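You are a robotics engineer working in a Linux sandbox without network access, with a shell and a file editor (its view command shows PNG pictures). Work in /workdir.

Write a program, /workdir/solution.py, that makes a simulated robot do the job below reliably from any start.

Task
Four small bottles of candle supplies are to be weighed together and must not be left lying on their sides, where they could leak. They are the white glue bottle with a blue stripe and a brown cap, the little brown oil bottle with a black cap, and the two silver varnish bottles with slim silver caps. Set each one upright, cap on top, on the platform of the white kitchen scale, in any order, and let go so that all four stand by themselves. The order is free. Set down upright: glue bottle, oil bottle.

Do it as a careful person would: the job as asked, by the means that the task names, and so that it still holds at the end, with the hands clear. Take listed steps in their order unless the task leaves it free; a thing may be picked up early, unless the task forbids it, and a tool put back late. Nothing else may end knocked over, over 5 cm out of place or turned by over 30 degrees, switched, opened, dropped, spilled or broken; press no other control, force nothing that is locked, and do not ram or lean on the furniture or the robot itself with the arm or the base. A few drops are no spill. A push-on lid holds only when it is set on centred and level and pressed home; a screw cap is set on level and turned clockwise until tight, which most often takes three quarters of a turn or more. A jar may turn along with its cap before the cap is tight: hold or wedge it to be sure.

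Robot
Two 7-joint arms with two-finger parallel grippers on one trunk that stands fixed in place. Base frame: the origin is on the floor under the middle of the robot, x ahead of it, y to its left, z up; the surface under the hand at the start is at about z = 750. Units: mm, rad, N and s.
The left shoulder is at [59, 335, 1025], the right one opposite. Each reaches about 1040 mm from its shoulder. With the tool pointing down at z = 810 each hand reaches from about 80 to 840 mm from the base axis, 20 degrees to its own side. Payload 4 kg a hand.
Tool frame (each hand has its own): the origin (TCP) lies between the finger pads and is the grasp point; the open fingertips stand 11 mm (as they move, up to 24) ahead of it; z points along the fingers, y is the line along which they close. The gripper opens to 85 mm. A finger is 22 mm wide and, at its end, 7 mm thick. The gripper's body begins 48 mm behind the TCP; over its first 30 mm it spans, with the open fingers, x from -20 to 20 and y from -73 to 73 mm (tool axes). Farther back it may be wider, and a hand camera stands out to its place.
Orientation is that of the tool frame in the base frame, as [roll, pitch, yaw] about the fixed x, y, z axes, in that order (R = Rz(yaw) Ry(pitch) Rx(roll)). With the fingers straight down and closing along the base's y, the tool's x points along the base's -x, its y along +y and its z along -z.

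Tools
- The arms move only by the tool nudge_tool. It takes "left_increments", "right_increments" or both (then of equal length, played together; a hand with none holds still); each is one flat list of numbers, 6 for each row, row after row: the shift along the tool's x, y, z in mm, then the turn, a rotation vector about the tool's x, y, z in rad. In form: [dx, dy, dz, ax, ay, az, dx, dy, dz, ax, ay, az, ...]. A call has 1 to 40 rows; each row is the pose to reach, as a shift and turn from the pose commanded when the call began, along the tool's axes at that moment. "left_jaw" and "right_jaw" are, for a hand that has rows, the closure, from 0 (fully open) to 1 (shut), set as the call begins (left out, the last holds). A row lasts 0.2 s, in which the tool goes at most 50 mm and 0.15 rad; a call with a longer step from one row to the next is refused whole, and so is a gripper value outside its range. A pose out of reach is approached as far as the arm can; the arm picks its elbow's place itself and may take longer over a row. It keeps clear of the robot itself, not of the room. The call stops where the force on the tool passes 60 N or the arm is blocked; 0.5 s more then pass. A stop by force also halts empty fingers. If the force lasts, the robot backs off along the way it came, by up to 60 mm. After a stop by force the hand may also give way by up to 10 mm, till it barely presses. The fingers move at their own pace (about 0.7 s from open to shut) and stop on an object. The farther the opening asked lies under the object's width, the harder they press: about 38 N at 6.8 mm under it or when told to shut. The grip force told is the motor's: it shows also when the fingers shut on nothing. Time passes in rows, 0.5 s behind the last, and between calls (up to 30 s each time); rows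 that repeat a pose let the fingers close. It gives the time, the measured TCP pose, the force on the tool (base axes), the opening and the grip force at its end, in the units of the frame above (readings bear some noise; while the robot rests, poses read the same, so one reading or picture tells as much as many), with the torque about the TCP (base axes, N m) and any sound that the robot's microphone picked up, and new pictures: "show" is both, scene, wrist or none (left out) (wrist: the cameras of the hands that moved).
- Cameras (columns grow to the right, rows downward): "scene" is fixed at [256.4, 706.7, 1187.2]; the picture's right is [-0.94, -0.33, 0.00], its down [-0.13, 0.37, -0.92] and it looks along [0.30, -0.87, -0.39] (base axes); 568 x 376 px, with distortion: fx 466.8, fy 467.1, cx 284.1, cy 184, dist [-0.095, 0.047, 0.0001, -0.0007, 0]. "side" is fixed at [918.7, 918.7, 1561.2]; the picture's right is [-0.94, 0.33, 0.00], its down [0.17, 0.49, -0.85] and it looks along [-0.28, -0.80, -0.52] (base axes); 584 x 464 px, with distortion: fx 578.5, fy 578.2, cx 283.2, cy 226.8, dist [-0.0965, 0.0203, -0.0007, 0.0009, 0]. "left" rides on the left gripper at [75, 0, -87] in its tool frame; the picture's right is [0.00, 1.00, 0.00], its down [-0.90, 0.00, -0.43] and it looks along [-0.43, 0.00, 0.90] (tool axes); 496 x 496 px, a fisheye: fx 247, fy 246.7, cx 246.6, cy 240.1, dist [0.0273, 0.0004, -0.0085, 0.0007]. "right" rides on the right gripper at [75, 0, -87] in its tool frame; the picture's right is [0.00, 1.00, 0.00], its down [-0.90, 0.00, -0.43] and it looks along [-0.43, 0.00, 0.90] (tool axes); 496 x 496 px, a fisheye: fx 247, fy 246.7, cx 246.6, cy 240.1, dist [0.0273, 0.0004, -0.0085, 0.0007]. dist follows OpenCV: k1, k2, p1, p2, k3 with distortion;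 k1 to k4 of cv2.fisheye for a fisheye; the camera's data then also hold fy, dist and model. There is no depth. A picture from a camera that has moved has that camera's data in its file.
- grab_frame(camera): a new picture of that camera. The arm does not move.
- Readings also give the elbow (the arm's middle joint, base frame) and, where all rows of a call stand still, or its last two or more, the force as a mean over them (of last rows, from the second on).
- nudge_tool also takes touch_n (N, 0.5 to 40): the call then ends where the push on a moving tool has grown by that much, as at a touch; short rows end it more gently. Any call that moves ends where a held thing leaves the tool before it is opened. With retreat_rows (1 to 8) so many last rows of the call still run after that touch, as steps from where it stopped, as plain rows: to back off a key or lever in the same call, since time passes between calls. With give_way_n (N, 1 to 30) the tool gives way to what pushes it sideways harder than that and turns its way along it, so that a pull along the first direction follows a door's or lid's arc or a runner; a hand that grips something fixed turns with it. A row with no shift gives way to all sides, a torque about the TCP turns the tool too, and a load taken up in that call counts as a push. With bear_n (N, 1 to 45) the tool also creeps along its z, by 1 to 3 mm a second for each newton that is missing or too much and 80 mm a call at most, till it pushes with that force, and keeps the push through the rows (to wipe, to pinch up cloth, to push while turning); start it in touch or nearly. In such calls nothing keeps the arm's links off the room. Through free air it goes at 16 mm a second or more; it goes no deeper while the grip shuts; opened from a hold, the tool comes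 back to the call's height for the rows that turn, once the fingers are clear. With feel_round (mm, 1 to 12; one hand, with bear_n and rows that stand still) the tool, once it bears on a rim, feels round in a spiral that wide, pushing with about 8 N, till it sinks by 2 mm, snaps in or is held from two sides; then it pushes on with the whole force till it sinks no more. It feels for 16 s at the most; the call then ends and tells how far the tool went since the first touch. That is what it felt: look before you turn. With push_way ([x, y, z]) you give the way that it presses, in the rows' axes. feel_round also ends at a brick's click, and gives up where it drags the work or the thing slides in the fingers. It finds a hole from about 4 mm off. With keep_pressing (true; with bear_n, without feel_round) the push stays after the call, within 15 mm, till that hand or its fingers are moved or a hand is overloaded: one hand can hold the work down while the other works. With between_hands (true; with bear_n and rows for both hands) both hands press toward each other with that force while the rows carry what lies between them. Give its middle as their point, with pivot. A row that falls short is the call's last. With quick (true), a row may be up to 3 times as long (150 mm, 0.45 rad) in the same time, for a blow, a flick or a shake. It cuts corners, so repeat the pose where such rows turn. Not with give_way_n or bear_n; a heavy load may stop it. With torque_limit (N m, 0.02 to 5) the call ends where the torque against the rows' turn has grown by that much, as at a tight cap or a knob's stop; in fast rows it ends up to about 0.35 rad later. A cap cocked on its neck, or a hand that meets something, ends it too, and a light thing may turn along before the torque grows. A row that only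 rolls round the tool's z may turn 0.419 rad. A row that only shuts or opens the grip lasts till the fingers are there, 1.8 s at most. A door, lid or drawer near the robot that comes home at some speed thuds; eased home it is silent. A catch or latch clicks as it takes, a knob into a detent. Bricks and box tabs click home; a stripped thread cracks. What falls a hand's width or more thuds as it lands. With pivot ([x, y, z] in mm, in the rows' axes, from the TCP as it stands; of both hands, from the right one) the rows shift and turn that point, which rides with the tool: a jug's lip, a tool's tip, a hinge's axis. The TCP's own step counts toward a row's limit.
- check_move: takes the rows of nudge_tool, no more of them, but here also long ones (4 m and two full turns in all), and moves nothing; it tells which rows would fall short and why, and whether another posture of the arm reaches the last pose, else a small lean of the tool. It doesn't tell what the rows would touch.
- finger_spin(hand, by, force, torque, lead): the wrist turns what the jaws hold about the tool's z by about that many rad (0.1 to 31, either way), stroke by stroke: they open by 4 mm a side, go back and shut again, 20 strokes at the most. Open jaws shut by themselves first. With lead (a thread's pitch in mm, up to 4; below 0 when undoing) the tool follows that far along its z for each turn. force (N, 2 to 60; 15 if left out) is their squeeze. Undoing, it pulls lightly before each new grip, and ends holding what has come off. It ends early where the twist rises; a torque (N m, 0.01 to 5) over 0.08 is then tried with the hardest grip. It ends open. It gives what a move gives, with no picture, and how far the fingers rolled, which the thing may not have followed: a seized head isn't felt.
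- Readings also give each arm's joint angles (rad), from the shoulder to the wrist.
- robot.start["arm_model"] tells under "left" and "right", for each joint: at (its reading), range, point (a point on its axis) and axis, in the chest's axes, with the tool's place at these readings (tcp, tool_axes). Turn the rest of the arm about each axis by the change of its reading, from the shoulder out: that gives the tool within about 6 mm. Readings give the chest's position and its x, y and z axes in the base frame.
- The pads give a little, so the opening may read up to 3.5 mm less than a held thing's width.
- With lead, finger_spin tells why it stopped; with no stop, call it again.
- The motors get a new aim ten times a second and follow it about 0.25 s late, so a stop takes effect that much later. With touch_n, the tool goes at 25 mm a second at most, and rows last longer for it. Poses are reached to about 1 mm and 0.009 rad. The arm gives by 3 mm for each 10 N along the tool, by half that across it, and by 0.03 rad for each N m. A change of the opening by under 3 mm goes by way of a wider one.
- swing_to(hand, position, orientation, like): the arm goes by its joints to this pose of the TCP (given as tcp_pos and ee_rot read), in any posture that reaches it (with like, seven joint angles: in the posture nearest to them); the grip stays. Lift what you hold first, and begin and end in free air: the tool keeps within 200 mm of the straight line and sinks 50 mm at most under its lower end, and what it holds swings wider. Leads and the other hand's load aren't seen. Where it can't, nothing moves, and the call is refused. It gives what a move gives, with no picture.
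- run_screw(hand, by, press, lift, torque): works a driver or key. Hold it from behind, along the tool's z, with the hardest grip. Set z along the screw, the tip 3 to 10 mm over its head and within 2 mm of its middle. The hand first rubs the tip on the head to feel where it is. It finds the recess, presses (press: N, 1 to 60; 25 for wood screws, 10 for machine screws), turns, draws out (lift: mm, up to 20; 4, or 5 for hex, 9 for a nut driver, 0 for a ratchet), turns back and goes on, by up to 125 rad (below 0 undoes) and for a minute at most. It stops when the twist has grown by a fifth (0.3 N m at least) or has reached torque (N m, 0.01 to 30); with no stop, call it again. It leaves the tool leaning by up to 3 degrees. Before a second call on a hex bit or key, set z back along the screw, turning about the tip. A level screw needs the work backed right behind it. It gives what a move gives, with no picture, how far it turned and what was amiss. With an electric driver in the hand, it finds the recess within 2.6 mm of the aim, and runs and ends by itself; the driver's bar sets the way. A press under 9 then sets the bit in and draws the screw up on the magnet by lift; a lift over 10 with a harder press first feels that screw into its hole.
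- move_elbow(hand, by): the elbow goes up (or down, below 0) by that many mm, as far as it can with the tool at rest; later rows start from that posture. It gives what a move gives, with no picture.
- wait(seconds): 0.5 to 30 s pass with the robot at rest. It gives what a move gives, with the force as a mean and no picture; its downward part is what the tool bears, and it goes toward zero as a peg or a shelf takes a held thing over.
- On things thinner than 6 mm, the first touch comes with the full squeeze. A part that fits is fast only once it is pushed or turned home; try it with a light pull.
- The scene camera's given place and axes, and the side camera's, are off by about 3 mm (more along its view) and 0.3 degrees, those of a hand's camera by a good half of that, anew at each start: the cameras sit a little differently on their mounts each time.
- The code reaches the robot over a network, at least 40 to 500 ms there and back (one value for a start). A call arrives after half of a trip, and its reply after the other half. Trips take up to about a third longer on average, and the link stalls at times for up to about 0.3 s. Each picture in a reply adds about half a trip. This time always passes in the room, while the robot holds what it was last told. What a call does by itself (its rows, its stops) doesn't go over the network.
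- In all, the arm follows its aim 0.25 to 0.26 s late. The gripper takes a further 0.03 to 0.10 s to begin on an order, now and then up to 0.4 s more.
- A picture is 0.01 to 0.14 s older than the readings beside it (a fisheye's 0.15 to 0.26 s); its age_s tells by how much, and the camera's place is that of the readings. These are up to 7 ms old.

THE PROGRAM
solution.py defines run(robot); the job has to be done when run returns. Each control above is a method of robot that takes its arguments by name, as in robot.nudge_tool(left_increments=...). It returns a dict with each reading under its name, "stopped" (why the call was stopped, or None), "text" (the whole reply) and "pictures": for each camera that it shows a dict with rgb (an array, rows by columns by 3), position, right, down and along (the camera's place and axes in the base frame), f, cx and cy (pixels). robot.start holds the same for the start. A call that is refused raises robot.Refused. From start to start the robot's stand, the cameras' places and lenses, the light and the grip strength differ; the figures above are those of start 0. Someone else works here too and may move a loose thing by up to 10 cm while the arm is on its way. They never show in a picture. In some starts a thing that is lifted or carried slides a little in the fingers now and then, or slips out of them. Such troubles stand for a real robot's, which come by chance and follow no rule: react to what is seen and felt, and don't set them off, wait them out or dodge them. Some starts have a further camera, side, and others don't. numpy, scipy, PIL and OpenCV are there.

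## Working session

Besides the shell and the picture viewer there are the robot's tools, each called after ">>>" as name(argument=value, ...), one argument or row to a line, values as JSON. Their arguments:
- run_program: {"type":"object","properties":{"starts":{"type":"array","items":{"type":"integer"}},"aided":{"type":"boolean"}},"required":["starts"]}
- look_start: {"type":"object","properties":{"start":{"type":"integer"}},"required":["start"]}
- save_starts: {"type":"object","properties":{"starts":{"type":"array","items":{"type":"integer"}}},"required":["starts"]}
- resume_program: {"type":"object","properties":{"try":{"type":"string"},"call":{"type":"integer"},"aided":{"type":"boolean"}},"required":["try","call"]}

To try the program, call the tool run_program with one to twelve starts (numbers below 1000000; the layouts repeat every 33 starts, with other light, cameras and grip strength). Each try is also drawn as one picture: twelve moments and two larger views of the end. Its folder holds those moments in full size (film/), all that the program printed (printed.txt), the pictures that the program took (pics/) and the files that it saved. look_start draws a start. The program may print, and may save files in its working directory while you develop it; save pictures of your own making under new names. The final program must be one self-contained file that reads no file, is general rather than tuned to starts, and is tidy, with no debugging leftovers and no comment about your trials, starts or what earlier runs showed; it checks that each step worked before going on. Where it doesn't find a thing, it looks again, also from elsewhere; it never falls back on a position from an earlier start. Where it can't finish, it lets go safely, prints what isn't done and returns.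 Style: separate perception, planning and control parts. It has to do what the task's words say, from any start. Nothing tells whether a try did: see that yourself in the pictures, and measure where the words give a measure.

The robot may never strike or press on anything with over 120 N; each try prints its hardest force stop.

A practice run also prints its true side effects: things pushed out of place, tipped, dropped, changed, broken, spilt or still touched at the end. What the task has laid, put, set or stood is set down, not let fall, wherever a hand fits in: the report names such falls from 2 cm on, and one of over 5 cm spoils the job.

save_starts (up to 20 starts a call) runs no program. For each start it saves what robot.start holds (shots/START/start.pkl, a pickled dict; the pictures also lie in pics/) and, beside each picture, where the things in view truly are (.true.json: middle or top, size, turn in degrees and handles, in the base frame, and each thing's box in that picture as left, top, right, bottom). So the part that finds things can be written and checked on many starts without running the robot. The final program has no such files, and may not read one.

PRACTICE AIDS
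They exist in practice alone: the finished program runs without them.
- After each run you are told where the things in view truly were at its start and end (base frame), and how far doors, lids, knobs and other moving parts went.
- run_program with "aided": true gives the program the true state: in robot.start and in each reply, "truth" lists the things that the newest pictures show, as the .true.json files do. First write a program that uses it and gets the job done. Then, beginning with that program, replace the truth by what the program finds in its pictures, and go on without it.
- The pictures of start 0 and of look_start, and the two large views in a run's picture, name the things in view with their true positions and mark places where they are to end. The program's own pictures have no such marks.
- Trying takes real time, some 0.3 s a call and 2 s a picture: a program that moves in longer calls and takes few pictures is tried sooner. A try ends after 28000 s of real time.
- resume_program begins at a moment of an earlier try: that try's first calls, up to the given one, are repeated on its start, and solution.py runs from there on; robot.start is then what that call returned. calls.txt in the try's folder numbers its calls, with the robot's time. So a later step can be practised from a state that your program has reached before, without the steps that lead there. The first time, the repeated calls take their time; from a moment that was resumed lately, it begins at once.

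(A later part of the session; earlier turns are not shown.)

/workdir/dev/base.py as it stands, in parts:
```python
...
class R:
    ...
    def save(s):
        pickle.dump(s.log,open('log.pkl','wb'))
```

>>> run_program(
  starts=[2,3,4,5,6,7],
  aided=true,
)

```text
start 2: the program ran to its end; ended at 113 s after 46 calls; force stops 0; side effects: none; picture: runs/005_start2/film.png
truly, at the start (base frame, mm): wick glue bottle middle [604.0, -273.0, 766.0], turned -135.0 degrees; kitchen scale pan top [843.0, 25.0, 768.0], turned -90.0 degrees; rose oil bottle middle [550.0, 41.0, 762.0], turned 11.0 degrees; top coat bottle middle [550.0, 211.0, 765.0], turned -90.0 degrees; base coat bottle middle [548.0, -108.0, 765.0], turned -14.0 degrees; top coat bottle cap middle [550.0, 171.0, 766.0], turned -90.0 degrees; base coat bottle cap middle [548.0, -148.0, 766.0], turned -14.0 degrees; green wax cactus middle [550.0, -220.0, 764.0], turned -90.0 degrees; soy wax cube middle [550.0, 282.0, 759.0], turned -90.0 degrees; soy wax cube middle [549.0, 103.0, 759.0], turned -86.0 degrees; soy wax cube middle [550.0, -40.0, 759.0], turned -90.0 degrees; rose oil bottle cap middle [555.0, 5.0, 761.0], turned 11.0 degrees; wick glue bottle cap middle [634.0, -303.0, 766.0], turned -135.0 degrees; seven-cup succulent mould middle [761.0, -163.0, 836.0], turned -80.0 degrees
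truly, at the end (base frame, mm): wick glue bottle middle [868.0, 67.0, 789.0], turned -25.0 degrees; kitchen scale pan top [843.0, 25.0, 768.0], turned -90.0 degrees; rose oil bottle middle [807.0, 66.0, 793.0], turned 38.0 degrees; top coat bottle middle [807.0, -15.0, 788.0], turned 10.0 degrees; base coat bottle middle [867.0, -17.0, 788.0], turned 22.0 degrees; soy wax cube middle [550.0, -40.0, 759.0], turned -90.0 degrees; kitchen scale tare button middle [739.0, -30.0, 769.0], slid to -0.0 (shut 0.0, open 2.0); seven-cup succulent mould middle [761.0, -163.0, 836.0], turned -80.0 degrees; top coat bottle cap middle [807.0, -15.0, 828.0], turned 10.0 degrees; green wax cactus middle [550.0, -220.0, 764.0], turned -90.0 degrees; soy wax cube middle [549.0, 103.0, 759.0], turned -86.0 degrees; rose oil bottle cap middle [807.0, 66.0, 830.0], turned 38.0 degrees; tool case lid middle [823.0, -175.0, 815.0], turned to -0.0 degrees (shut 0.0, open 100.0); kitchen scale middle [825.0, 25.0, 759.0], turned -90.0 degrees; base coat bottle cap middle [867.0, -17.0, 828.0], turned 22.0 degrees; white tool case middle [823.0, -175.0, 778.0], turned -90.0 degrees
truly, parts that move: tool case lid turns from 0 (shut) to 100 (open) degrees: -0 at the start, -0 to -0 on the way, -0 at the end; kitchen scale tare button slides from 0 (shut) to 2 (open) mm: -0 at the start, -0 to -0 on the way, -0 at the end; dial turns from 0 (shut) to 355 (open) degrees: 0 at the start, 0 to 0 on the way, 0 at the end

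start 3: the program ran to its end; ended at 107 s after 46 calls; force stops 0; side effects: none; picture: runs/005_start3/film.png
truly, at the start (base frame, mm): wick glue bottle middle [554.0, -273.0, 766.0], turned -135.0 degrees; kitchen scale pan top [793.0, 25.0, 768.0], turned -90.0 degrees; rose oil bottle middle [500.0, 42.0, 762.0], turned 11.0 degrees; top coat bottle middle [500.0, 211.0, 765.0], turned -90.0 degrees; base coat bottle middle [498.0, -108.0, 765.0], turned -14.0 degrees; base coat bottle cap middle [498.0, -148.0, 766.0], turned -14.0 degrees; green wax cactus middle [500.0, -220.0, 764.0], turned -90.0 degrees; soy wax cube middle [500.0, -40.0, 759.0], turned -90.0 degrees; rose oil bottle cap middle [505.0, 5.0, 761.0], turned 11.0 degrees; top coat bottle cap middle [500.0, 171.0, 766.0], turned -90.0 degrees; seven-cup succulent mould middle [711.0, -163.0, 836.0], turned -80.0 degrees; soy wax cube middle [499.0, 103.0, 759.0], turned -86.0 degrees; soy wax cube middle [500.0, 282.0, 759.0], turned -90.0 degrees; wick glue bottle cap middle [584.0, -303.0, 766.0], turned -135.0 degrees; kitchen scale tare button middle [689.0, -30.0, 769.0], slid to -0.0 (shut 0.0, open 2.0); tool case lid middle [773.0, -175.0, 815.0], turned to -0.0 degrees (shut 0.0, open 100.0)
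truly, at the end (base frame, mm): wick glue bottle middle [818.0, 66.0, 789.0], turned -25.0 degrees; kitchen scale pan top [793.0, 25.0, 768.0], turned -90.0 degrees; rose oil bottle middle [758.0, 68.0, 793.0], turned 37.0 degrees; top coat bottle middle [759.0, -20.0, 788.0], turned 7.0 degrees; base coat bottle middle [817.0, -16.0, 788.0], turned 23.0 degrees; soy wax cube middle [500.0, -40.0, 759.0], turned -90.0 degrees; kitchen scale tare button middle [689.0, -30.0, 769.0], slid to -0.0 (shut 0.0, open 2.0); seven-cup succulent mould middle [711.0, -163.0, 836.0], turned -80.0 degrees; top coat bottle cap middle [759.0, -20.0, 828.0], turned 7.0 degrees; soy wax cube middle [499.0, 103.0, 759.0], turned -86.0 degrees; green wax cactus middle [500.0, -220.0, 764.0], turned -90.0 degrees; rose oil bottle cap middle [758.0, 68.0, 830.0], turned 37.0 degrees; tool case lid middle [773.0, -175.0, 815.0], turned to -0.0 degrees (shut 0.0, open 100.0); kitchen scale middle [775.0, 25.0, 759.0], turned -90.0 degrees; base coat bottle cap middle [817.0, -16.0, 828.0], turned 23.0 degrees; white tool case middle [773.0, -175.0, 778.0], turned -90.0 degrees
truly, parts that move: kitchen scale tare button slides from 0 (shut) to 2 (open) mm: -0 at the start, -0 to -0 on the way, -0 at the end; tool case lid turns from 0 (shut) to 100 (open) degrees: -0 at the start, -0 to -0 on the way, -0 at the end; dial turns from 0 (shut) to 355 (open) degrees: 0 at the start, 0 to 0 on the way, 0 at the end

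start 4: the program ran to its end; ended at 119 s after 46 calls; force stops 0; side effects: none; picture: runs/005_start4/film.png
truly, at the start (base frame, mm): wick glue bottle middle [604.0, -323.0, 766.0], turned -135.0 degrees; kitchen scale pan top [843.0, -25.0, 768.0], turned -90.0 degrees; rose oil bottle middle [550.0, -9.0, 762.0], turned 11.0 degrees; top coat bottle middle [550.0, 161.0, 765.0], turned -90.0 degrees; base coat bottle middle [548.0, -158.0, 765.0], turned -14.0 degrees; base coat bottle cap middle [548.0, -198.0, 766.0], turned -14.0 degrees; soy wax cube middle [550.0, -90.0, 759.0], turned -90.0 degrees; green wax cactus middle [550.0, -270.0, 764.0], turned -90.0 degrees; rose oil bottle cap middle [555.0, -45.0, 761.0], turned 11.0 degrees; soy wax cube middle [549.0, 53.0, 759.0], turned -86.0 degrees; seven-cup succulent mould middle [761.0, -213.0, 836.0], turned -80.0 degrees; wick glue bottle cap middle [634.0, -353.0, 766.0], turned -135.0 degrees; top coat bottle cap middle [550.0, 121.0, 766.0], turned -90.0 degrees; kitchen scale tare button middle [739.0, -80.0, 769.0], slid to -0.0 (shut 0.0, open 2.0)
truly, at the end (base frame, mm): wick glue bottle middle [866.0, 20.0, 789.0], turned -25.0 degrees; kitchen scale pan top [843.0, -25.0, 768.0], turned -90.0 degrees; rose oil bottle middle [810.0, 18.0, 793.0], turned 38.0 degrees; top coat bottle middle [807.0, -67.0, 788.0], turned 8.0 degrees; base coat bottle middle [869.0, -68.0, 788.0], turned 22.0 degrees; soy wax cube middle [550.0, -90.0, 759.0], turned -90.0 degrees; kitchen scale tare button middle [739.0, -80.0, 769.0], slid to -0.0 (shut 0.0, open 2.0); seven-cup succulent mould middle [761.0, -213.0, 836.0], turned -80.0 degrees; top coat bottle cap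 middle [807.0, -67.0, 828.0], turned 8.0 degrees; green wax cactus middle [550.0, -270.0, 764.0], turned -90.0 degrees; soy wax cube middle [549.0, 53.0, 759.0], turned -86.0 degrees; rose oil bottle cap middle [810.0, 18.0, 830.0], turned 38.0 degrees; tool case lid middle [823.0, -225.0, 815.0], turned to -0.0 degrees (shut 0.0, open 100.0); kitchen scale middle [825.0, -25.0, 759.0], turned -90.0 degrees; base coat bottle cap middle [869.0, -68.0, 828.0], turned 22.0 degrees; white tool case middle [823.0, -225.0, 778.0], turned -90.0 degrees
truly, parts that move: kitchen scale tare button slides from 0 (shut) to 2 (open) mm: -0 at the start, -0 to -0 on the way, -0 at the end; tool case lid turns from 0 (shut) to 100 (open) degrees: -0 at the start, -0 to -0 on the way, -0 at the end; dial turns from 0 (shut) to 355 (open) degrees: 0 at the start, 0 to 0 on the way, 0 at the end

start 5: the program ran to its end; ended at 127 s after 46 calls; force stops 0; side effects: none; picture: runs/005_start5/film.png
truly, at the start (base frame, mm): wick glue bottle middle [604.0, -273.0, 766.0], turned -135.0 degrees; kitchen scale pan top [843.0, 25.0, 768.0], turned -90.0 degrees; rose oil bottle middle [550.0, 41.0, 762.0], turned 11.0 degrees; top coat bottle middle [550.0, 211.0, 765.0], turned -90.0 degrees; base coat bottle middle [548.0, -108.0, 765.0], turned -14.0 degrees; top coat bottle cap middle [550.0, 171.0, 766.0], turned -90.0 degrees; soy wax cube middle [549.0, 103.0, 759.0], turned -86.0 degrees; soy wax cube middle [550.0, 282.0, 759.0], turned -90.0 degrees; rose oil bottle cap middle [555.0, 5.0, 761.0], turned 11.0 degrees; base coat bottle cap middle [548.0, -148.0, 766.0], turned -14.0 degrees; green wax cactus middle [550.0, -220.0,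 764.0], turned -90.0 degrees; soy wax cube middle [550.0, -40.0, 759.0], turned -90.0 degrees; wick glue bottle cap middle [634.0, -303.0, 766.0], turned -135.0 degrees
truly, at the end (base frame, mm): wick glue bottle middle [868.0, 67.0, 789.0], turned -25.0 degrees; kitchen scale pan top [843.0, 25.0, 768.0], turned -90.0 degrees; rose oil bottle middle [808.0, 68.0, 793.0], turned 38.0 degrees; top coat bottle middle [808.0, -17.0, 788.0], turned 8.0 degrees; base coat bottle middle [868.0, -17.0, 788.0], turned 23.0 degrees; soy wax cube middle [550.0, -40.0, 759.0], turned -90.0 degrees; kitchen scale tare button middle [739.0, -30.0, 769.0], slid to -0.0 (shut 0.0, open 2.0); seven-cup succulent mould middle [761.0, -163.0, 836.0], turned -80.0 degrees; top coat bottle cap middle [808.0, -17.0, 828.0], turned 8.0 degrees; green wax cactus middle [550.0, -220.0, 764.0], turned -90.0 degrees; soy wax cube middle [549.0, 103.0, 759.0], turned -86.0 degrees; rose oil bottle cap middle [808.0, 68.0, 830.0], turned 38.0 degrees; tool case lid middle [823.0, -175.0, 815.0], turned to -0.0 degrees (shut 0.0, open 100.0); kitchen scale middle [825.0, 25.0, 759.0], turned -90.0 degrees; base coat bottle cap middle [868.0, -17.0, 828.0], turned 23.0 degrees; white tool case middle [823.0, -175.0, 778.0], turned -90.0 degrees
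truly, parts that move: tool case lid turns from 0 (shut) to 100 (open) degrees: -0 at the start, -0 to -0 on the way, -0 at the end; kitchen scale tare button slides from 0 (shut) to 2 (open) mm: -0 at the start, -0 to -0 on the way, -0 at the end; dial turns from 0 (shut) to 355 (open) degrees: 0 at the start, 0 to 0 on the way, 0 at the end

start 6: the program ran to its end; ended at 106 s after 46 calls; force stops 0; side effects: none; picture: runs/005_start6/film.png
truly, at the start (base frame, mm): wick glue bottle middle [554.0, -273.0, 766.0], turned -135.0 degrees; kitchen scale pan top [793.0, 25.0, 768.0], turned -90.0 degrees; rose oil bottle middle [500.0, 42.0, 762.0], turned 11.0 degrees; top coat bottle middle [500.0, 211.0, 765.0], turned -90.0 degrees; base coat bottle middle [498.0, -108.0, 765.0], turned -14.0 degrees; top coat bottle cap middle [500.0, 171.0, 766.0], turned -90.0 degrees; soy wax cube middle [499.0, 103.0, 759.0], turned -86.0 degrees; soy wax cube middle [500.0, 282.0, 759.0], turned -90.0 degrees; rose oil bottle cap middle [505.0, 5.0, 761.0], turned 11.0 degrees; soy wax cube middle [500.0, -40.0, 759.0], turned -90.0 degrees; round candle glass middle [710.0, 160.0, 773.0], turned -90.0 degrees; base coat bottle cap middle [498.0, -148.0, 766.0], turned -14.0 degrees; green wax cactus middle [500.0, -220.0, 764.0], turned -90.0 degrees; tabbed wick middle [750.0, 215.0, 785.0], turned -90.0 degrees; brown mailer box middle [702.0, 300.0, 763.0], turned -88.0 degrees; kitchen scale tare button middle [689.0, -30.0, 769.0], slid to -0.0 (shut 0.0, open 2.0)
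truly, at the end (base frame, mm): wick glue bottle middle [818.0, 67.0, 789.0], turned -25.0 degrees; kitchen scale pan top [793.0, 25.0, 768.0], turned -90.0 degrees; rose oil bottle middle [759.0, 68.0, 793.0], turned 37.0 degrees; top coat bottle middle [757.0, -17.0, 788.0], turned 8.0 degrees; base coat bottle middle [816.0, -19.0, 788.0], turned 24.0 degrees; soy wax cube middle [500.0, -40.0, 759.0], turned -90.0 degrees; kitchen scale tare button middle [689.0, -30.0, 769.0], slid to -0.0 (shut 0.0, open 2.0); seven-cup succulent mould middle [711.0, -163.0, 836.0], turned -80.0 degrees; top coat bottle cap middle [757.0, -17.0, 828.0], turned 8.0 degrees; soy wax cube middle [499.0, 103.0, 759.0], turned -86.0 degrees; green wax cactus middle [500.0, -220.0, 764.0], turned -90.0 degrees; rose oil bottle cap middle [759.0, 68.0, 830.0], turned 37.0 degrees; tool case lid middle [773.0, -175.0, 815.0], turned to -0.0 degrees (shut 0.0, open 100.0); kitchen scale middle [775.0, 25.0, 759.0], turned -90.0 degrees; base coat bottle cap middle [816.0, -19.0, 828.0], turned 24.0 degrees; white tool case middle [773.0, -175.0, 778.0], turned -90.0 degrees
truly, parts that move: kitchen scale tare button slides from 0 (shut) to 2 (open) mm: -0 at the start, -0 to -0 on the way, -0 at the end; tool case lid turns from 0 (shut) to 100 (open) degrees: -0 at the start, -0 to -0 on the way, -0 at the end; dial turns from 0 (shut) to 355 (open) degrees: 0 at the start, 0 to 0 on the way, 0 at the end

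start 7: the program ran to its end; ended at 124 s after 46 calls; force stops 0; side effects: none; picture: runs/005_start7/film.png
truly, at the start (base frame, mm): wick glue bottle middle [604.0, -323.0, 766.0], turned -135.0 degrees; kitchen scale pan top [843.0, -25.0, 768.0], turned -90.0 degrees; rose oil bottle middle [550.0, -9.0, 762.0], turned 11.0 degrees; top coat bottle middle [550.0, 161.0, 765.0], turned -90.0 degrees; base coat bottle middle [548.0, -158.0, 765.0], turned -14.0 degrees; base coat bottle cap middle [548.0, -198.0, 766.0], turned -14.0 degrees; top coat bottle cap middle [550.0, 121.0, 766.0], turned -90.0 degrees; soy wax cube middle [550.0, -90.0, 759.0], turned -90.0 degrees; green wax cactus middle [550.0, -270.0, 764.0], turned -90.0 degrees; rose oil bottle cap middle [555.0, -45.0, 761.0], turned 11.0 degrees; soy wax cube middle [550.0, 232.0, 759.0], turned -90.0 degrees; soy wax cube middle [549.0, 53.0, 759.0], turned -86.0 degrees; seven-cup succulent mould middle [761.0, -213.0, 836.0], turned -80.0 degrees; wick glue bottle cap middle [634.0, -353.0, 766.0], turned -135.0 degrees
truly, at the end (base frame, mm): wick glue bottle middle [868.0, 18.0, 789.0], turned -24.0 degrees; kitchen scale pan top [843.0, -25.0, 768.0], turned -90.0 degrees; rose oil bottle middle [808.0, 17.0, 793.0], turned 37.0 degrees; top coat bottle middle [808.0, -69.0, 788.0], turned 10.0 degrees; base coat bottle middle [868.0, -65.0, 788.0], turned 22.0 degrees; soy wax cube middle [550.0, -90.0, 759.0], turned -90.0 degrees; kitchen scale tare button middle [739.0, -80.0, 769.0], slid to -0.0 (shut 0.0, open 2.0); seven-cup succulent mould middle [761.0, -213.0, 836.0], turned -80.0 degrees; top coat bottle cap middle [808.0, -69.0, 828.0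], turned 10.0 degrees; green wax cactus middle [550.0, -270.0, 764.0], turned -90.0 degrees; soy wax cube middle [549.0, 53.0, 759.0], turned -86.0 degrees; rose oil bottle cap middle [808.0, 17.0, 830.0], turned 37.0 degrees; tool case lid middle [823.0, -225.0, 815.0], turned to -0.0 degrees (shut 0.0, open 100.0); kitchen scale middle [825.0, -25.0, 759.0], turned -90.0 degrees; base coat bottle cap middle [868.0, -65.0, 828.0], turned 22.0 degrees; white tool case middle [823.0, -225.0, 778.0], turned -90.0 degrees
truly, parts that move: kitchen scale tare button slides from 0 (shut) to 2 (open) mm: -0 at the start, -0 to -0 on the way, -0 at the end; tool case lid turns from 0 (shut) to 100 (open) degrees: -0 at the start, -0 to -0 on the way, -0 at the end; dial turns from 0 (shut) to 355 (open) degrees: 0 at the start, 0 to 0 on the way, 0 at the end
```

```bash
cd /workdir; cat > dev/an1.py <<'EOF'
import sys,re
for f in sys.argv[1:]:
    print('#',f); out=''; tag=''
    for l in open(f):
        if l.startswith('=='): print(out); out=l.split()[1]+': '
        elif 'MOVED' in l: out+=' {'+tag+' '+l.strip()+'} '
        elif 'inhand' in l:
            m=re.findall(r'-?\d+\.?\d*',l); out+=' %s(%.0f,%.0f,%.0f|%.0f)'%(tag,*map(float,m[:4]))
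        elif 'foot' in l:
            if tag=='back': out+=' end tilt '+l.split()[-1]
        else:
            tag=l.split()[0] if l.split() else ''
            m=re.search(r' w ([\d.]+)',l)
            if m and tag in('lift','turn','over','set') and float(m.group(1))<10: out+=' LOST'
            if not l.strip().endswith('[]') and tag!='END': out+=' <'+l[l.rfind(' [('):].strip()+'>'
    print(out)
EOF
python3 dev/an1.py runs/*_start[2-7]/printed.txt
```

```text
# runs/005_start2/printed.txt
 <[("left joints allow a turn about the tool's z of", [0.873, -6.283])]> <[("right joints allow a turn about the tool's z of", [6.283, -0.698])]>
wick:  <[("right joints allow a turn about the tool's z of", [5.585, -0.873])]> <[("right joints allow a turn about the tool's z of", [5.76, -0.873])]> <[("right joints allow a turn about the tool's z of", [5.76, -0.873])]> <[('left_mean force', [0.09, 0.19, 0.03]), ('right_mean force', [0.07, -0.41, 0.38]), ("right joints allow a turn about the tool's z of", [5.76, -0.873])]> close(27,-1,36|38) <[("right joints allow a turn about the tool's z of", [5.585, -0.873])]> lift(27,-0,37|38) <[("right joints allow a turn about the tool's z of", [6.283, -2.793])]> turn(27,0,36|38) <[("right joints allow a turn about the tool's z of", [6.283, -1.222])]> over(27,-0,37|38) <[("right joints allow a turn about the tool's z of", [6.283, -1.222]), ('stopped in row 16 (right hand)', "the force on the tool changed by as much as was asked; the commanded pose now lies on the row's line, as far along as the tool got")]> set(27,-1,36|37) <[('left_mean force', [-0.07, -0.12, -0.08]), ('right_mean force', [0.0, -0.04, 0.0]), ("right joints allow a turn about the tool's z of", [6.283, -1.222])]> <[("right joints allow a turn about the tool's z of", [6.283, -3.142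])]> end tilt 0 <[("right joints allow a turn about the tool's z of", [6.283, -2.967])]>
base:  <[("right joints allow a turn about the tool's z of", [5.411, -2.443])]> <[("right joints allow a turn about the tool's z of", [5.585, -2.443])]> <[("right joints allow a turn about the tool's z of", [5.585, -2.269])]> <[('left_mean force', [0.32, -0.11, 0.24]), ('right_mean force', [-0.07, -0.04, -0.08]), ("right joints allow a turn about the tool's z of", [5.585, -2.269])]> close(15,0,36|48) <[("right joints allow a turn about the tool's z of", [5.585, -2.443])]> lift(15,-1,36|48) <[("right joints allow a turn about the tool's z of", [6.283, -2.793])]> turn(14,0,36|49) <[("right joints allow a turn about the tool's z of", [6.283, -0.873])]> over(14,1,36|49) <[("right joints allow a turn about the tool's z of", [6.283, -0.873]), ('stopped in row 16 (right hand)', "the force on the tool changed by as much as was asked; the commanded pose now lies on the row's line, as far along as the tool got")]> set(14,0,36|48) <[('left_mean force', [0.1, 0.25, 0.14]), ('right_mean force', [0.02, -0.13, 0.2]), ("right joints allow a turn about the tool's z of", [6.283, -0.873])]> <[("right joints allow a turn about the tool's z of", [6.283, -1.047])]> end tilt 0 <[("right joints allow a turn about the tool's z of", [6.283, -2.618])]>
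rose:  <[("right joints allow a turn about the tool's z of", [5.236, -2.443])]> <[("right joints allow a turn about the tool's z of", [5.411, -2.269])]> <[("right joints allow a turn about the tool's z of", [5.411, -2.269])]> <[('left_mean force', [0.0, -0.01, -0.04]), ('right_mean force', [0.34, 0.0, -0.04]), ("right joints allow a turn about the tool's z of", [5.411, -2.269])]> close(14,0,36|46) <[("right joints allow a turn about the tool's z of", [5.411, -2.443])]> lift(14,-0,37|45) <[("right joints allow a turn about the tool's z of", [6.283, -3.142])]> turn(14,-1,36|45) <[("right joints allow a turn about the tool's z of", [6.283, -1.047])]> over(14,0,37|45) <[("right joints allow a turn about the tool's z of", [6.283, -1.047]), ('stopped in row 16 (right hand)', "the force on the tool changed by as much as was asked; the commanded pose now lies on the row's line, as far along as the tool got")]> set(15,0,37|45) <[('left_mean force', [0.04, -0.01, -0.12]), ('right_mean force', [-0.03, -0.15, -0.04]), ("right joints allow a turn about the tool's z of", [6.283, -1.047])]> <[("right joints allow a turn about the tool's z of", [6.283, -1.222])]> end tilt 0 <[("right joints allow a turn about the tool's z of", [6.283, -1.745])]>
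top:  <[("right joints allow a turn about the tool's z of", [4.887, -2.618])]> <[("right joints allow a turn about the tool's z of", [5.061, -2.618])]> <[("right joints allow a turn about the tool's z of", [5.061, -2.618])]> <[('left_mean force', [0.38, -0.39, 0.04]), ('right_mean force', [-0.03, -0.12, -0.04]), ("right joints allow a turn about the tool's z of", [5.061, -2.618])]> close(16,-0,35|48) <[("right joints allow a turn about the tool's z of", [5.061, -2.618])]> lift(16,0,36|49) <[("right joints allow a turn about the tool's z of", [6.283, -2.967])]> turn(16,-1,36|50) <[("right joints allow a turn about the tool's z of", [6.283, -1.222])]> over(17,0,35|48) <[("right joints allow a turn about the tool's z of", [6.283, -1.396]), ('stopped in row 15 (right hand)', "the force on the tool changed by as much as was asked; the commanded pose now lies on the row's line, as far along as the tool got")]> set(16,1,36|49) <[('left_mean force', [-0.11, 0.04, 0.19]), ('right_mean force', [-0.13, 0.03, 0.04]), ("right joints allow a turn about the tool's z of", [6.283, -1.396])]> <[("right joints allow a turn about the tool's z of", [6.283, -1.396])]> end tilt 0 <[("right joints allow a turn about the tool's z of", [6.283, -1.92])]>
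# runs/005_start3/printed.txt
 <[("left joints allow a turn about the tool's z of", [0.873, -6.283])]> <[("right joints allow a turn about the tool's z of", [6.283, -0.524])]>
wick:  <[("right joints allow a turn about the tool's z of", [5.934, -1.222])]> <[("right joints allow a turn about the tool's z of", [5.934, -1.047])]> <[("right joints allow a turn about the tool's z of", [5.934, -1.047])]> <[('left_mean force', [0.24, 0.05, 0.03]), ('right_mean force', [-0.01, -0.25, 0.31]), ("right joints allow a turn about the tool's z of", [5.934, -1.047])]> close(26,0,36|38) <[("right joints allow a turn about the tool's z of", [5.934, -1.222])]> lift(26,-0,36|38) <[("right joints allow a turn about the tool's z of", [6.283, -2.443])]> turn(27,-0,36|38) <[("right joints allow a turn about the tool's z of", [6.283, -3.142])]> over(27,0,36|38) <[("right joints allow a turn about the tool's z of", [6.283, -3.142]), ('stopped in row 17 (right hand)', "the force on the tool changed by as much as was asked; the commanded pose now lies on the row's line, as far along as the tool got")]> set(26,0,36|38) <[('left_mean force', [-0.17, -0.06, 0.1]), ('right_mean force', [-0.35, 0.0, -0.27]), ("right joints allow a turn about the tool's z of", [6.283, -3.142])]> <[("right joints allow a turn about the tool's z of", [6.283, -3.142])]> end tilt 0 <[("right joints allow a turn about the tool's z of", [6.283, -2.967])]>
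base:  <[("right joints allow a turn about the tool's z of", [5.585, -2.618])]> <[("right joints allow a turn about the tool's z of", [5.76, -2.443])]> <[("right joints allow a turn about the tool's z of", [5.76, -2.443])]> <[('left_mean force', [-0.25, 0.04, -0.06]), ('right_mean force', [-0.01, -0.36, 0.02]), ("right joints allow a turn about the tool's z of", [5.76, -2.443])]> close(14,0,34|49) <[("right joints allow a turn about the tool's z of", [5.585, -2.443])]> lift(15,0,34|48) <[("right joints allow a turn about the tool's z of", [6.283, -2.618])]> turn(15,-0,35|48) <[("right joints allow a turn about the tool's z of", [6.283, -1.047])]> over(14,-0,36|50) <[("right joints allow a turn about the tool's z of", [6.283, -1.222]), ('stopped in row 16 (right hand)', "the force on the tool changed by as much as was asked; the commanded pose now lies on the row's line, as far along as the tool got")]> set(15,-0,34|48) <[('left_mean force', [0.06, 0.05, -0.12]), ('right_mean force', [-0.12, 0.24, 0.16]), ("right joints allow a turn about the tool's z of", [6.283, -1.222])]> <[("right joints allow a turn about the tool's z of", [6.283, -1.396])]> end tilt 0 <[("right joints allow a turn about the tool's z of", [6.283, -2.443])]>
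rose:  <[("right joints allow a turn about the tool's z of", [5.411, -2.618])]> <[("right joints allow a turn about the tool's z of", [5.411, -2.443])]> <[("right joints allow a turn about the tool's z of", [5.585, -2.443])]> <[('left_mean force', [-0.29, -0.02, -0.06]), ('right_mean force', [0.11, 0.38, 1.35]), ("right joints allow a turn about the tool's z of", [5.585, -2.443])]> close(13,-0,36|45) <[("right joints allow a turn about the tool's z of", [5.411, -2.618])]> lift(13,-0,36|45) <[("right joints allow a turn about the tool's z of", [6.283, -2.967])]> turn(12,-0,36|45) <[("right joints allow a turn about the tool's z of", [6.283, -1.396])]> over(12,0,36|45) <[("right joints allow a turn about the tool's z of", [6.283, -1.396]), ('stopped in row 15 (right hand)', "the force on the tool changed by as much as was asked; the commanded pose now lies on the row's line, as far along as the tool got")]> set(13,-1,36|45) <[('left_mean force', [-0.06, -0.01, 0.02]), ('right_mean force', [0.26, 0.03, -0.04]), ("right joints allow a turn about the tool's z of", [6.283, -1.396])]> <[("right joints allow a turn about the tool's z of", [6.283, -1.396])]> end tilt 0 <[("right joints allow a turn about the tool's z of", [6.283, -2.094])]>
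top:  <[("right joints allow a turn about the tool's z of", [5.061, -2.793])]> <[("right joints allow a turn about the tool's z of", [5.236, -2.967])]> <[("right joints allow a turn about the tool's z of", [5.236, -2.793])]> <[('left_mean force', [0.03, -0.12, -0.17]), ('right_mean force', [0.26, 0.21, 0.09]), ("right joints allow a turn about the tool's z of", [5.236, -2.793])]> close(15,-1,36|48) <[("right joints allow a turn about the tool's z of", [5.061, -2.793])]> lift(15,-1,36|48) <[("right joints allow a turn about the tool's z of", [6.283, -2.793])]> turn(15,0,37|48) <[("right joints allow a turn about the tool's z of", [6.283, -1.571])]> over(15,-0,37|48) <[("right joints allow a turn about the tool's z of", [6.283, -3.316]), ('stopped in row 16 (right hand)', "the force on the tool changed by as much as was asked; the commanded pose now lies on the row's line, as far along as the tool got")]> set(15,-1,36|48) <[('left_mean force', [-0.01, -0.26, -0.05]), ('right_mean force', [-0.11, -0.05, -0.11]), ("right joints allow a turn about the tool's z of", [6.283, -3.316])]> <[("right joints allow a turn about the tool's z of", [6.283, -1.745])]> end tilt 0 <[("right joints allow a turn about the tool's z of", [6.283, -2.094])]>
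# runs/005_start4/printed.txt
 <[("left joints allow a turn about the tool's z of", [0.873, -6.283])]> <[("right joints allow a turn about the tool's z of", [6.283, -0.698])]>
wick:  <[("right joints allow a turn about the tool's z of", [5.585, -0.698])]> <[("right joints allow a turn about the tool's z of", [5.76, -0.698])]> <[("right joints allow a turn about the tool's z of", [5.76, -0.698])]> <[('left_mean force', [0.06, 0.08, -0.09]), ('right_mean force', [-0.01, -0.22, 0.12]), ("right joints allow a turn about the tool's z of", [5.76, -0.698])]> close(26,-1,36|38) <[("right joints allow a turn about the tool's z of", [5.76, -0.698])]> lift(27,0,35|37) <[("right joints allow a turn about the tool's z of", [6.283, -2.618])]> turn(27,-1,36|37) <[("right joints allow a turn about the tool's z of", [6.283, -1.222])]> over(27,-1,36|37) <[("right joints allow a turn about the tool's z of", [6.283, -3.142]), ('stopped in row 17 (right hand)', "the force on the tool changed by as much as was asked; the commanded pose now lies on the row's line, as far along as the tool got")]> set(26,-0,36|38) <[('left_mean force', [0.06, 0.11, -0.15]), ('right_mean force', [0.01, 0.17, 0.03]), ("right joints allow a turn about the tool's z of", [6.283, -2.967])]> <[("right joints allow a turn about the tool's z of", [6.283, -2.967])]> end tilt 0 <[("right joints allow a turn about the tool's z of", [6.283, -2.967])]>
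base:  <[("right joints allow a turn about the tool's z of", [5.585, -2.269])]> <[("right joints allow a turn about the tool's z of", [5.585, -2.269])]> <[("right joints allow a turn about the tool's z of", [5.76, -2.269])]> <[('left_mean force', [-0.12, -0.16, 0.03]), ('right_mean force', [-0.3, 0.32, 1.01]), ("right joints allow a turn about the tool's z of", [5.76, -2.269])]> close(14,0,36|49) <[("right joints allow a turn about the tool's z of", [5.585, -2.269])]> lift(14,-0,36|48) <[("right joints allow a turn about the tool's z of", [6.283, -2.443])]> turn(13,1,36|49) <[("right joints allow a turn about the tool's z of", [6.283, -0.873])]> over(13,-0,36|48) <[("right joints allow a turn about the tool's z of", [6.283, -0.873]), ('stopped in row 16 (right hand)', "the force on the tool changed by as much as was asked; the commanded pose now lies on the row's line, as far along as the tool got")]> set(12,-0,36|50) <[('left_mean force', [0.04, -0.17, 0.02]), ('right_mean force', [0.09, -0.05, 0.06]), ("right joints allow a turn about the tool's z of", [6.283, -0.873])]> <[("right joints allow a turn about the tool's z of", [6.283, -1.047])]> end tilt 0 <[("right joints allow a turn about the tool's z of", [6.283, -2.443])]>
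rose:  <[("right joints allow a turn about the tool's z of", [5.411, -2.443])]> <[("right joints allow a turn about the tool's z of", [5.411, -2.269])]> <[("right joints allow a turn about the tool's z of", [5.411, -2.269])]> <[('left_mean force', [-0.17, 0.03, 0.23]), ('right_mean force', [0.04, -0.1, 1.63]), ("right joints allow a turn about the tool's z of", [5.411, -2.269])]> close(13,-0,37|46) <[("right joints allow a turn about the tool's z of", [5.411, -2.269])]> lift(12,-0,37|47) <[("right joints allow a turn about the tool's z of", [6.283, -2.967])]> turn(13,-0,37|46) <[("right joints allow a turn about the tool's z of", [6.283, -1.222])]> over(13,1,36|44) <[("right joints allow a turn about the tool's z of", [6.283, -1.222]), ('stopped in row 16 (right hand)', "the force on the tool changed by as much as was asked; the commanded pose now lies on the row's line, as far along as the tool got")]> set(13,0,36|45) <[('left_mean force', [-0.42, -0.19, 0.29]), ('right_mean force', [0.36, 0.0, 0.12]), ("right joints allow a turn about the tool's z of", [6.283, -1.222])]> <[("right joints allow a turn about the tool's z of", [6.283, -1.222])]> end tilt 0 <[("right joints allow a turn about the tool's z of", [6.283, -1.92])]>
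top:  <[("right joints allow a turn about the tool's z of", [5.061, -2.618])]> <[("right joints allow a turn about the tool's z of", [5.236, -2.618])]> <[("right joints allow a turn about the tool's z of", [5.236, -2.618])]> <[('left_mean force', [0.24, -0.06, -0.02]), ('right_mean force', [0.59, -0.13, 0.78]), ("right joints allow a turn about the tool's z of", [5.236, -2.618])]> close(15,-1,36|48) <[("right joints allow a turn about the tool's z of", [5.061, -2.618])]> lift(15,0,35|48) <[("right joints allow a turn about the tool's z of", [6.283, -2.618])]> turn(15,-0,36|48) <[("right joints allow a turn about the tool's z of", [6.283, -1.222])]> over(14,-1,36|48) <[("right joints allow a turn about the tool's z of", [6.283, -1.396]), ('stopped in row 15 (right hand)', "the force on the tool changed by as much as was asked; the commanded pose now lies on the row's line, as far along as the tool got")]> set(14,-0,36|50) <[('left_mean force', [-0.01, -0.06, -0.05]), ('right_mean force', [-0.1, -0.09, 0.19]), ("right joints allow a turn about the tool's z of", [6.283, -1.396])]> <[("right joints allow a turn about the tool's z of", [6.283, -1.571])]> end tilt 0 <[("right joints allow a turn about the tool's z of", [6.283, -2.618])]>
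< truncated lines 20-22 >
...w lies on the row's line, as far along as the tool got")]> set(28,0,42|38) <[('left_mean force', [-0.15, -0.27, 0.07]), ('right_mean force', [0.07, -0.14, 0.16]), ("right joints allow a turn about the tool's z of", [6.283, -1.396])]> <[("right joints allow a turn about the tool's z of", [6.283, -3.142])]> end tilt 0 <[("right joints allow a turn about the tool's z of", [6.283, -2.967])]>
base:  <[("right joints allow a turn about the tool's z of", [5.411, -2.443])]> <[("right joints allow a turn about the tool's z of", [5.585, -2.443])]> <[("right joints allow a turn about the tool's z of", [5.585, -2.269])]> <[('left_mean force', [-0.02, -0.05, 0.02]), ('right_mean force', [0.21, 0.06, 0.26]), ("right joints allow a turn about the tool's z of", [5.585, -2.269])]> close(15,0,36|48) <[("right joints allow a turn about the tool's z of", [5.585, -2.443])]> lift(15,1,36|48) <[("right joints allow a turn about the tool's z of", [6.283, -2.793])]> turn(14,0,35|48) <[("right joints allow a turn about the tool's z of", [6.283, -0.873])]> over(13,-0,34|49) <[("right joints allow a turn about the tool's z of", [6.283, -0.873]), ('stopped in row 15 (right hand)', "the force on the tool changed by as much as was asked; the commanded pose now lies on the row's line, as far along as the tool got")]> set(13,1,34|49) <[('left_mean force', [-0.03, -0.22, 0.21]), ('right_mean force', [0.3, -0.21, -0.1]), ("right joints allow a turn about the tool's z of", [6.283, -0.873])]> <[("right joints allow a turn about the tool's z of", [6.283, -1.047])]> end tilt 0 <[("right joints allow a turn about the tool's z of", [6.283, -2.618])]>
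rose:  <[("right joints allow a turn about the tool's z of", [5.236, -2.443])]> <[("right joints allow a turn about the tool's z of", [5.411, -2.269])]> <[("right joints allow a turn about the tool's z of", [5.411, -2.269])]> <[('left_mean force', [-0.23, -0.25, -0.38]), ('right_mean force', [-0.15, 0.19, -0.02]), ("right joints allow a turn about the tool's z of", [5.411, -2.269])]> close(15,0,38|45) <[("right joints allow a turn about the tool's z of", [5.411, -2.443])]> lift(15,-0,38|45) <[("right joints allow a turn about the tool's z of", [6.283, -3.142])]> turn(14,-0,38|45) <[("right joints allow a turn about the tool's z of", [6.283, -1.047])]> over(14,0,38|46) <[("right joints allow a turn about the tool's z of", [6.283, -1.047]), ('stopped in row 15 (right hand)', "the force on the tool changed by as much as was asked; the commanded pose now lies on the row's line, as far along as the tool got")]> set(15,1,38|46) <[('left_mean force', [-0.13, 0.0, -0.1]), ('right_mean force', [-0.07, -0.09, 0.15]), ("right joints allow a turn about the tool's z of", [6.283, -1.222])]> <[("right joints allow a turn about the tool's z of", [6.283, -1.222])]> end tilt 0 <[("right joints allow a turn about the tool's z of", [6.283, -1.745])]>
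top:  <[("right joints allow a turn about the tool's z of", [4.887, -2.618])]> <[("right joints allow a turn about the tool's z of", [5.061, -2.618])]> <[("right joints allow a turn about the tool's z of", [5.061, -2.618])]> <[('left_mean force', [0.09, 0.11, 0.2]), ('right_mean force', [0.03, -0.19, 0.2]), ("right joints allow a turn about the tool's z of", [5.061, -2.618])]> close(16,1,35|48) <[("right joints allow a turn about the tool's z of", [5.061, -2.618])]> lift(16,-0,35|48) <[("right joints allow a turn about the tool's z of", [6.283, -2.967])]> turn(16,-0,35|48) <[("right joints allow a turn about the tool's z of", [6.283, -1.222])]> over(16,1,35|49) <[("right joints allow a turn about the tool's z of", [6.283, -1.396]), ('stopped in row 15 (right hand)', "the force on the tool changed by as much as was asked; the commanded pose now lies on the row's line, as far along as the tool got")]> set(16,-1,35|48) <[('left_mean force', [0.04, 0.03, 0.02]), ('right_mean force', [0.08, -0.15, 0.05]), ("right joints allow a turn about the tool's z of", [6.283, -1.396])]> <[("right joints allow a turn about the tool's z of", [6.283, -1.396])]> end tilt 0 <[("right joints allow a turn about the tool's z of", [6.283, -2.094])]>
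# runs/005_start6/printed.txt
 <[("left joints allow a turn about the tool's z of", [0.873, -6.283])]> <[("right joints allow a turn about the tool's z of", [6.283, -0.349])]>
wick:  <[("right joints allow a turn about the tool's z of", [5.934, -1.222])]> <[("right joints allow a turn about the tool's z of", [5.934, -1.047])]> <[("right joints allow a turn about the tool's z of", [6.109, -1.047])]> <[('left_mean force', [0.09, 0.1, -0.3]), ('right_mean force', [-0.11, 0.15, -0.01]), ("right joints allow a turn about the tool's z of", [6.109, -1.047])]> close(26,-0,35|38) <[("right joints allow a turn about the tool's z of", [5.934, -1.047])]> lift(26,0,35|38) <[("right joints allow a turn about the tool's z of", [6.283, -2.443])]> turn(30,0,38|37) <[("right joints allow a turn about the tool's z of", [6.283, -3.142])]> over(29,0,37|37) <[("right joints allow a turn about the tool's z of", [6.283, -3.142]), ('stopped in row 16 (right hand)', "the force on the tool changed by as much as was asked; the commanded pose now lies on the row's line, as far along as the tool got")]> set(29,-0,37|36) <[('left_mean force', [-0.17, -0.01, -0.14]), ('right_mean force', [-0.25, -0.09, -0.27]), ("right joints allow a turn about the tool's z of", [6.283, -3.142])]> <[("right joints allow a turn about the tool's z of", [6.283, -3.142])]> end tilt 0 <[("right joints allow a turn about the tool's z of", [6.283, -2.967])]>
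base:  <[("right joints allow a turn about the tool's z of", [5.585, -2.618])]> <[("right joints allow a turn about the tool's z of", [5.76, -2.443])]> <[("right joints allow a turn about the tool's z of", [5.76, -2.443])]> <[('left_mean force', [0.32, -0.06, -0.24]), ('right_mean force', [-0.15, -0.14, 0.34]), ("right joints allow a turn about the tool's z of", [5.76, -2.443])]> close(15,0,35|49) <[("right joints allow a turn about the tool's z of", [5.76, -2.443])]> lift(15,-0,36|48) <[("right joints allow a turn about the tool's z of", [6.283, -2.618])]> turn(13,-1,35|50) <[("right joints allow a turn about the tool's z of", [6.283, -1.047])]> over(13,-0,35|48) <[("right joints allow a turn about the tool's z of", [6.283, -1.222]), ('stopped in row 15 (right hand)', "the force on the tool changed by as much as was asked; the commanded pose now lies on the row's line, as far along as the tool got")]> set(12,0,35|50) <[('left_mean force', [-0.16, -0.04, -0.18]), ('right_mean force', [0.12, 0.16, 0.31]), ("right joints allow a turn about the tool's z of", [6.283, -1.222])]> <[("right joints allow a turn about the tool's z of", [6.283, -1.396])]> end tilt 0 <[("right joints allow a turn about the tool's z of", [6.283, -2.443])]>
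rose:  <[("right joints allow a turn about the tool's z of", [5.411, -2.618])]> <[("right joints allow a turn about the tool's z of", [5.411, -2.443])]> <[("right joints allow a turn about the tool's z of", [5.585, -2.443])]> <[('left_mean force', [-0.05, 0.21, -0.14]), ('right_mean force', [0.18, -0.08, -0.18]), ("right joints allow a turn about the tool's z of", [5.585, -2.443])]> close(14,0,36|45) <[("right joints allow a turn about the tool's z of", [5.411, -2.618])]> lift(14,-0,36|45) <[("right joints allow a turn about the tool's z of", [6.283, -2.967])]> turn(15,-1,37|44) <[("right joints allow a turn about the tool's z of", [6.283, -1.222])]> over(15,0,39|46) <[("right joints allow a turn about the tool's z of", [6.283, -1.396]), ('stopped in row 15 (right hand)', "the force on the tool changed by as much as was asked; the commanded pose now lies on the row's line, as far along as the tool got")]> set(16,-0,38|44) <[('left_mean force', [0.24, -0.1, 0.09]), ('right_mean force', [0.25, 0.16, 0.3]), ("right joints allow a turn about the tool's z of", [6.283, -1.396])]> <[("right joints allow a turn about the tool's z of", [6.283, -1.396])]> end tilt 0 <[("right joints allow a turn about the tool's z of", [6.283, -2.094])]>
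top:  <[("right joints allow a turn about the tool's z of", [5.061, -2.967])]> <[("right joints allow a turn about the tool's z of", [5.236, -2.793])]> <[("right joints allow a turn about the tool's z of", [5.236, -2.793])]> <[('left_mean force', [0.08, 0.08, -0.01]), ('right_mean force', [-0.11, 0.26, 0.26]), ("right joints allow a turn about the tool's z of", [5.236, -2.967])]> close(15,-0,35|48) <[("right joints allow a turn about the tool's z of", [5.061, -2.793])]> lift(15,-1,36|48) <[("right joints allow a turn about the tool's z of", [6.283, -2.793])]> turn(15,-0,36|48) <[("right joints allow a turn about the tool's z of", [6.283, -1.571])]> over(15,-0,35|48) <[("right joints allow a turn about the tool's z of", [6.283, -1.745]), ('stopped in row 15 (right hand)', "the force on the tool changed by as much as was asked; the commanded pose now lies on the row's line, as far along as the tool got")]> set(15,-1,35|48) <[('left_mean force', [-0.26, -0.07, -0.07]), ('right_mean force', [0.21, 0.04, 0.22]), ("right joints allow a turn about the tool's z of", [6.283, -3.316])]> <[("right joints allow a turn about the tool's z of", [6.283, -1.745])]> end tilt 0 <[("right joints allow a turn about the tool's z of", [6.283, -2.094])]>
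# runs/005_start7/printed.txt
 <[("left joints allow a turn about the tool's z of", [0.873, -6.283])]> <[("right joints allow a turn about the tool's z of", [6.283, -0.698])]>
wick:  <[("right joints allow a turn about the tool's z of", [5.76, -0.698])]> <[("right joints allow a turn about the tool's z of", [5.76, -0.698])]> <[("right joints allow a turn about the tool's z of", [5.76, -0.698])]> <[('left_mean force', [-0.14, 0.16, 0.07]), ('right_mean force', [-0.01, 0.1, -0.04]), ("right joints allow a turn about the tool's z of", [5.76, -0.698])]> close(26,0,36|38) <[("right joints allow a turn about the tool's z of", [5.76, -0.698])]> lift(26,-0,34|37) <[("right joints allow a turn about the tool's z of", [6.283, -2.618])]> turn(26,-0,35|38) <[("right joints allow a turn about the tool's z of", [6.283, -2.967])]> over(27,-1,34|36) <[("right joints allow a turn about the tool's z of", [6.283, -2.967]), ('stopped in row 17 (right hand)', "the force on the tool changed by as much as was asked; the commanded pose now lies on the row's line, as far along as the tool got")]> set(25,0,36|38) <[('left_mean force', [0.0, 0.05, -0.08]), ('right_mean force', [0.01, -0.21, -0.13]), ("right joints allow a turn about the tool's z of", [6.283, -2.967])]> <[("right joints allow a turn about the tool's z of", [6.283, -2.967])]> end tilt 0 <[("right joints allow a turn about the tool's z of", [6.283, -2.967])]>
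base:  <[("right joints allow a turn about the tool's z of", [5.585, -2.269])]> <[("right joints allow a turn about the tool's z of", [5.585, -2.269])]> <[("right joints allow a turn about the tool's z of", [5.76, -2.269])]> <[('left_mean force', [-0.09, -0.08, 0.19]), ('right_mean force', [-0.06, 0.06, -0.11]), ("right joints allow a turn about the tool's z of", [5.76, -2.269])]> close(16,1,36|48) <[("right joints allow a turn about the tool's z of", [5.585, -2.269])]> lift(15,-0,36|49) <[("right joints allow a turn about the tool's z of", [6.283, -2.618])]> turn(16,-0,36|48) <[("right joints allow a turn about the tool's z of", [6.283, -0.873])]> over(16,1,36|49) <[("right joints allow a turn about the tool's z of", [6.283, -0.873]), ('stopped in row 16 (right hand)', "the force on the tool changed by as much as was asked; the commanded pose now lies on the row's line, as far along as the tool got")]> set(15,1,36|49) <[('left_mean force', [-0.12, 0.19, 0.03]), ('right_mean force', [0.07, 0.03, 0.06]), ("right joints allow a turn about the tool's z of", [6.283, -0.873])]> <[("right joints allow a turn about the tool's z of", [6.283, -1.047])]> end tilt 0 <[("right joints allow a turn about the tool's z of", [6.283, -2.443])]>
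rose:  <[("right joints allow a turn about the tool's z of", [5.411, -2.269])]> <[("right joints allow a turn about the tool's z of", [5.411, -2.269])]> <[("right joints allow a turn about the tool's z of", [5.411, -2.269])]> <[('left_mean force', [0.08, 0.01, 0.3]), ('right_mean force', [0.13, 0.03, -0.01]), ("right joints allow a turn about the tool's z of", [5.411, -2.269])]> close(15,-0,37|45) <[("right joints allow a turn about the tool's z of", [5.411, -2.269])]> lift(14,0,37|45) <[("right joints allow a turn about the tool's z of", [6.283, -2.967])]> turn(14,1,37|46) <[("right joints allow a turn about the tool's z of", [6.283, -1.222])]> over(14,0,37|45) <[("right joints allow a turn about the tool's z of", [6.283, -1.222]), ('stopped in row 16 (right hand)', "the force on the tool changed by as much as was asked; the commanded pose now lies on the row's line, as far along as the tool got")]> set(14,1,37|45) <[('left_mean force', [-0.2, 0.12, 0.07]), ('right_mean force', [0.04, -0.02, 0.16]), ("right joints allow a turn about the tool's z of", [6.283, -1.222])]> <[("right joints allow a turn about the tool's z of", [6.283, -1.396])]> end tilt 0 <[("right joints allow a turn about the tool's z of", [6.283, -1.92])]>
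top:  <[("right joints allow a turn about the tool's z of", [5.061, -2.618])]> <[("right joints allow a turn about the tool's z of", [5.236, -2.618])]> <[("right joints allow a turn about the tool's z of", [5.236, -2.618])]> <[('left_mean force', [0.13, 0.17, 0.11]), ('right_mean force', [0.33, 0.31, 1.17]), ("right joints allow a turn about the tool's z of", [5.236, -2.618])]> close(14,-0,35|48) <[("right joints allow a turn about the tool's z of", [5.061, -2.618])]> lift(14,0,36|48) <[("right joints allow a turn about the tool's z of", [6.283, -2.618])]> turn(13,1,35|49) <[("right joints allow a turn about the tool's z of", [6.283, -1.396])]> over(14,-0,36|48) <[("right joints allow a turn about the tool's z of", [6.283, -1.396]), ('stopped in row 16 (right hand)', "the force on the tool changed by as much as was asked; the commanded pose now lies on the row's line, as far along as the tool got")]> set(14,-0,35|48) <[('left_mean force', [-0.1, 0.12, 0.36]), ('right_mean force', [-0.1, 0.09, 0.12]), ("right joints allow a turn about the tool's z of", [6.283, -1.396])]> <[("right joints allow a turn about the tool's z of", [6.283, -1.571])]> end tilt 0 <[("right joints allow a turn about the tool's z of", [6.283, -2.443])]>
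```

```bash
cd /workdir; python3 - <<'EOF'
import pickle,numpy as np
from PIL import Image
L=pickle.load(open('runs/004_start1/log.pkl','rb'))
W=Image.new('RGB',(4*496,3*496))
for j,n in enumerate(['wick','rose','top']):
  for i,t in enumerate(['near','lift','over','back']):
    for tag,pics,r,tr in L:
        if tag.startswith(t+' '+n): W.paste(Image.fromarray(pics['right']['rgb']),(i*496,j*496))
W.save('/tmp/a.png')
EOF
```

```text
(no output)
```

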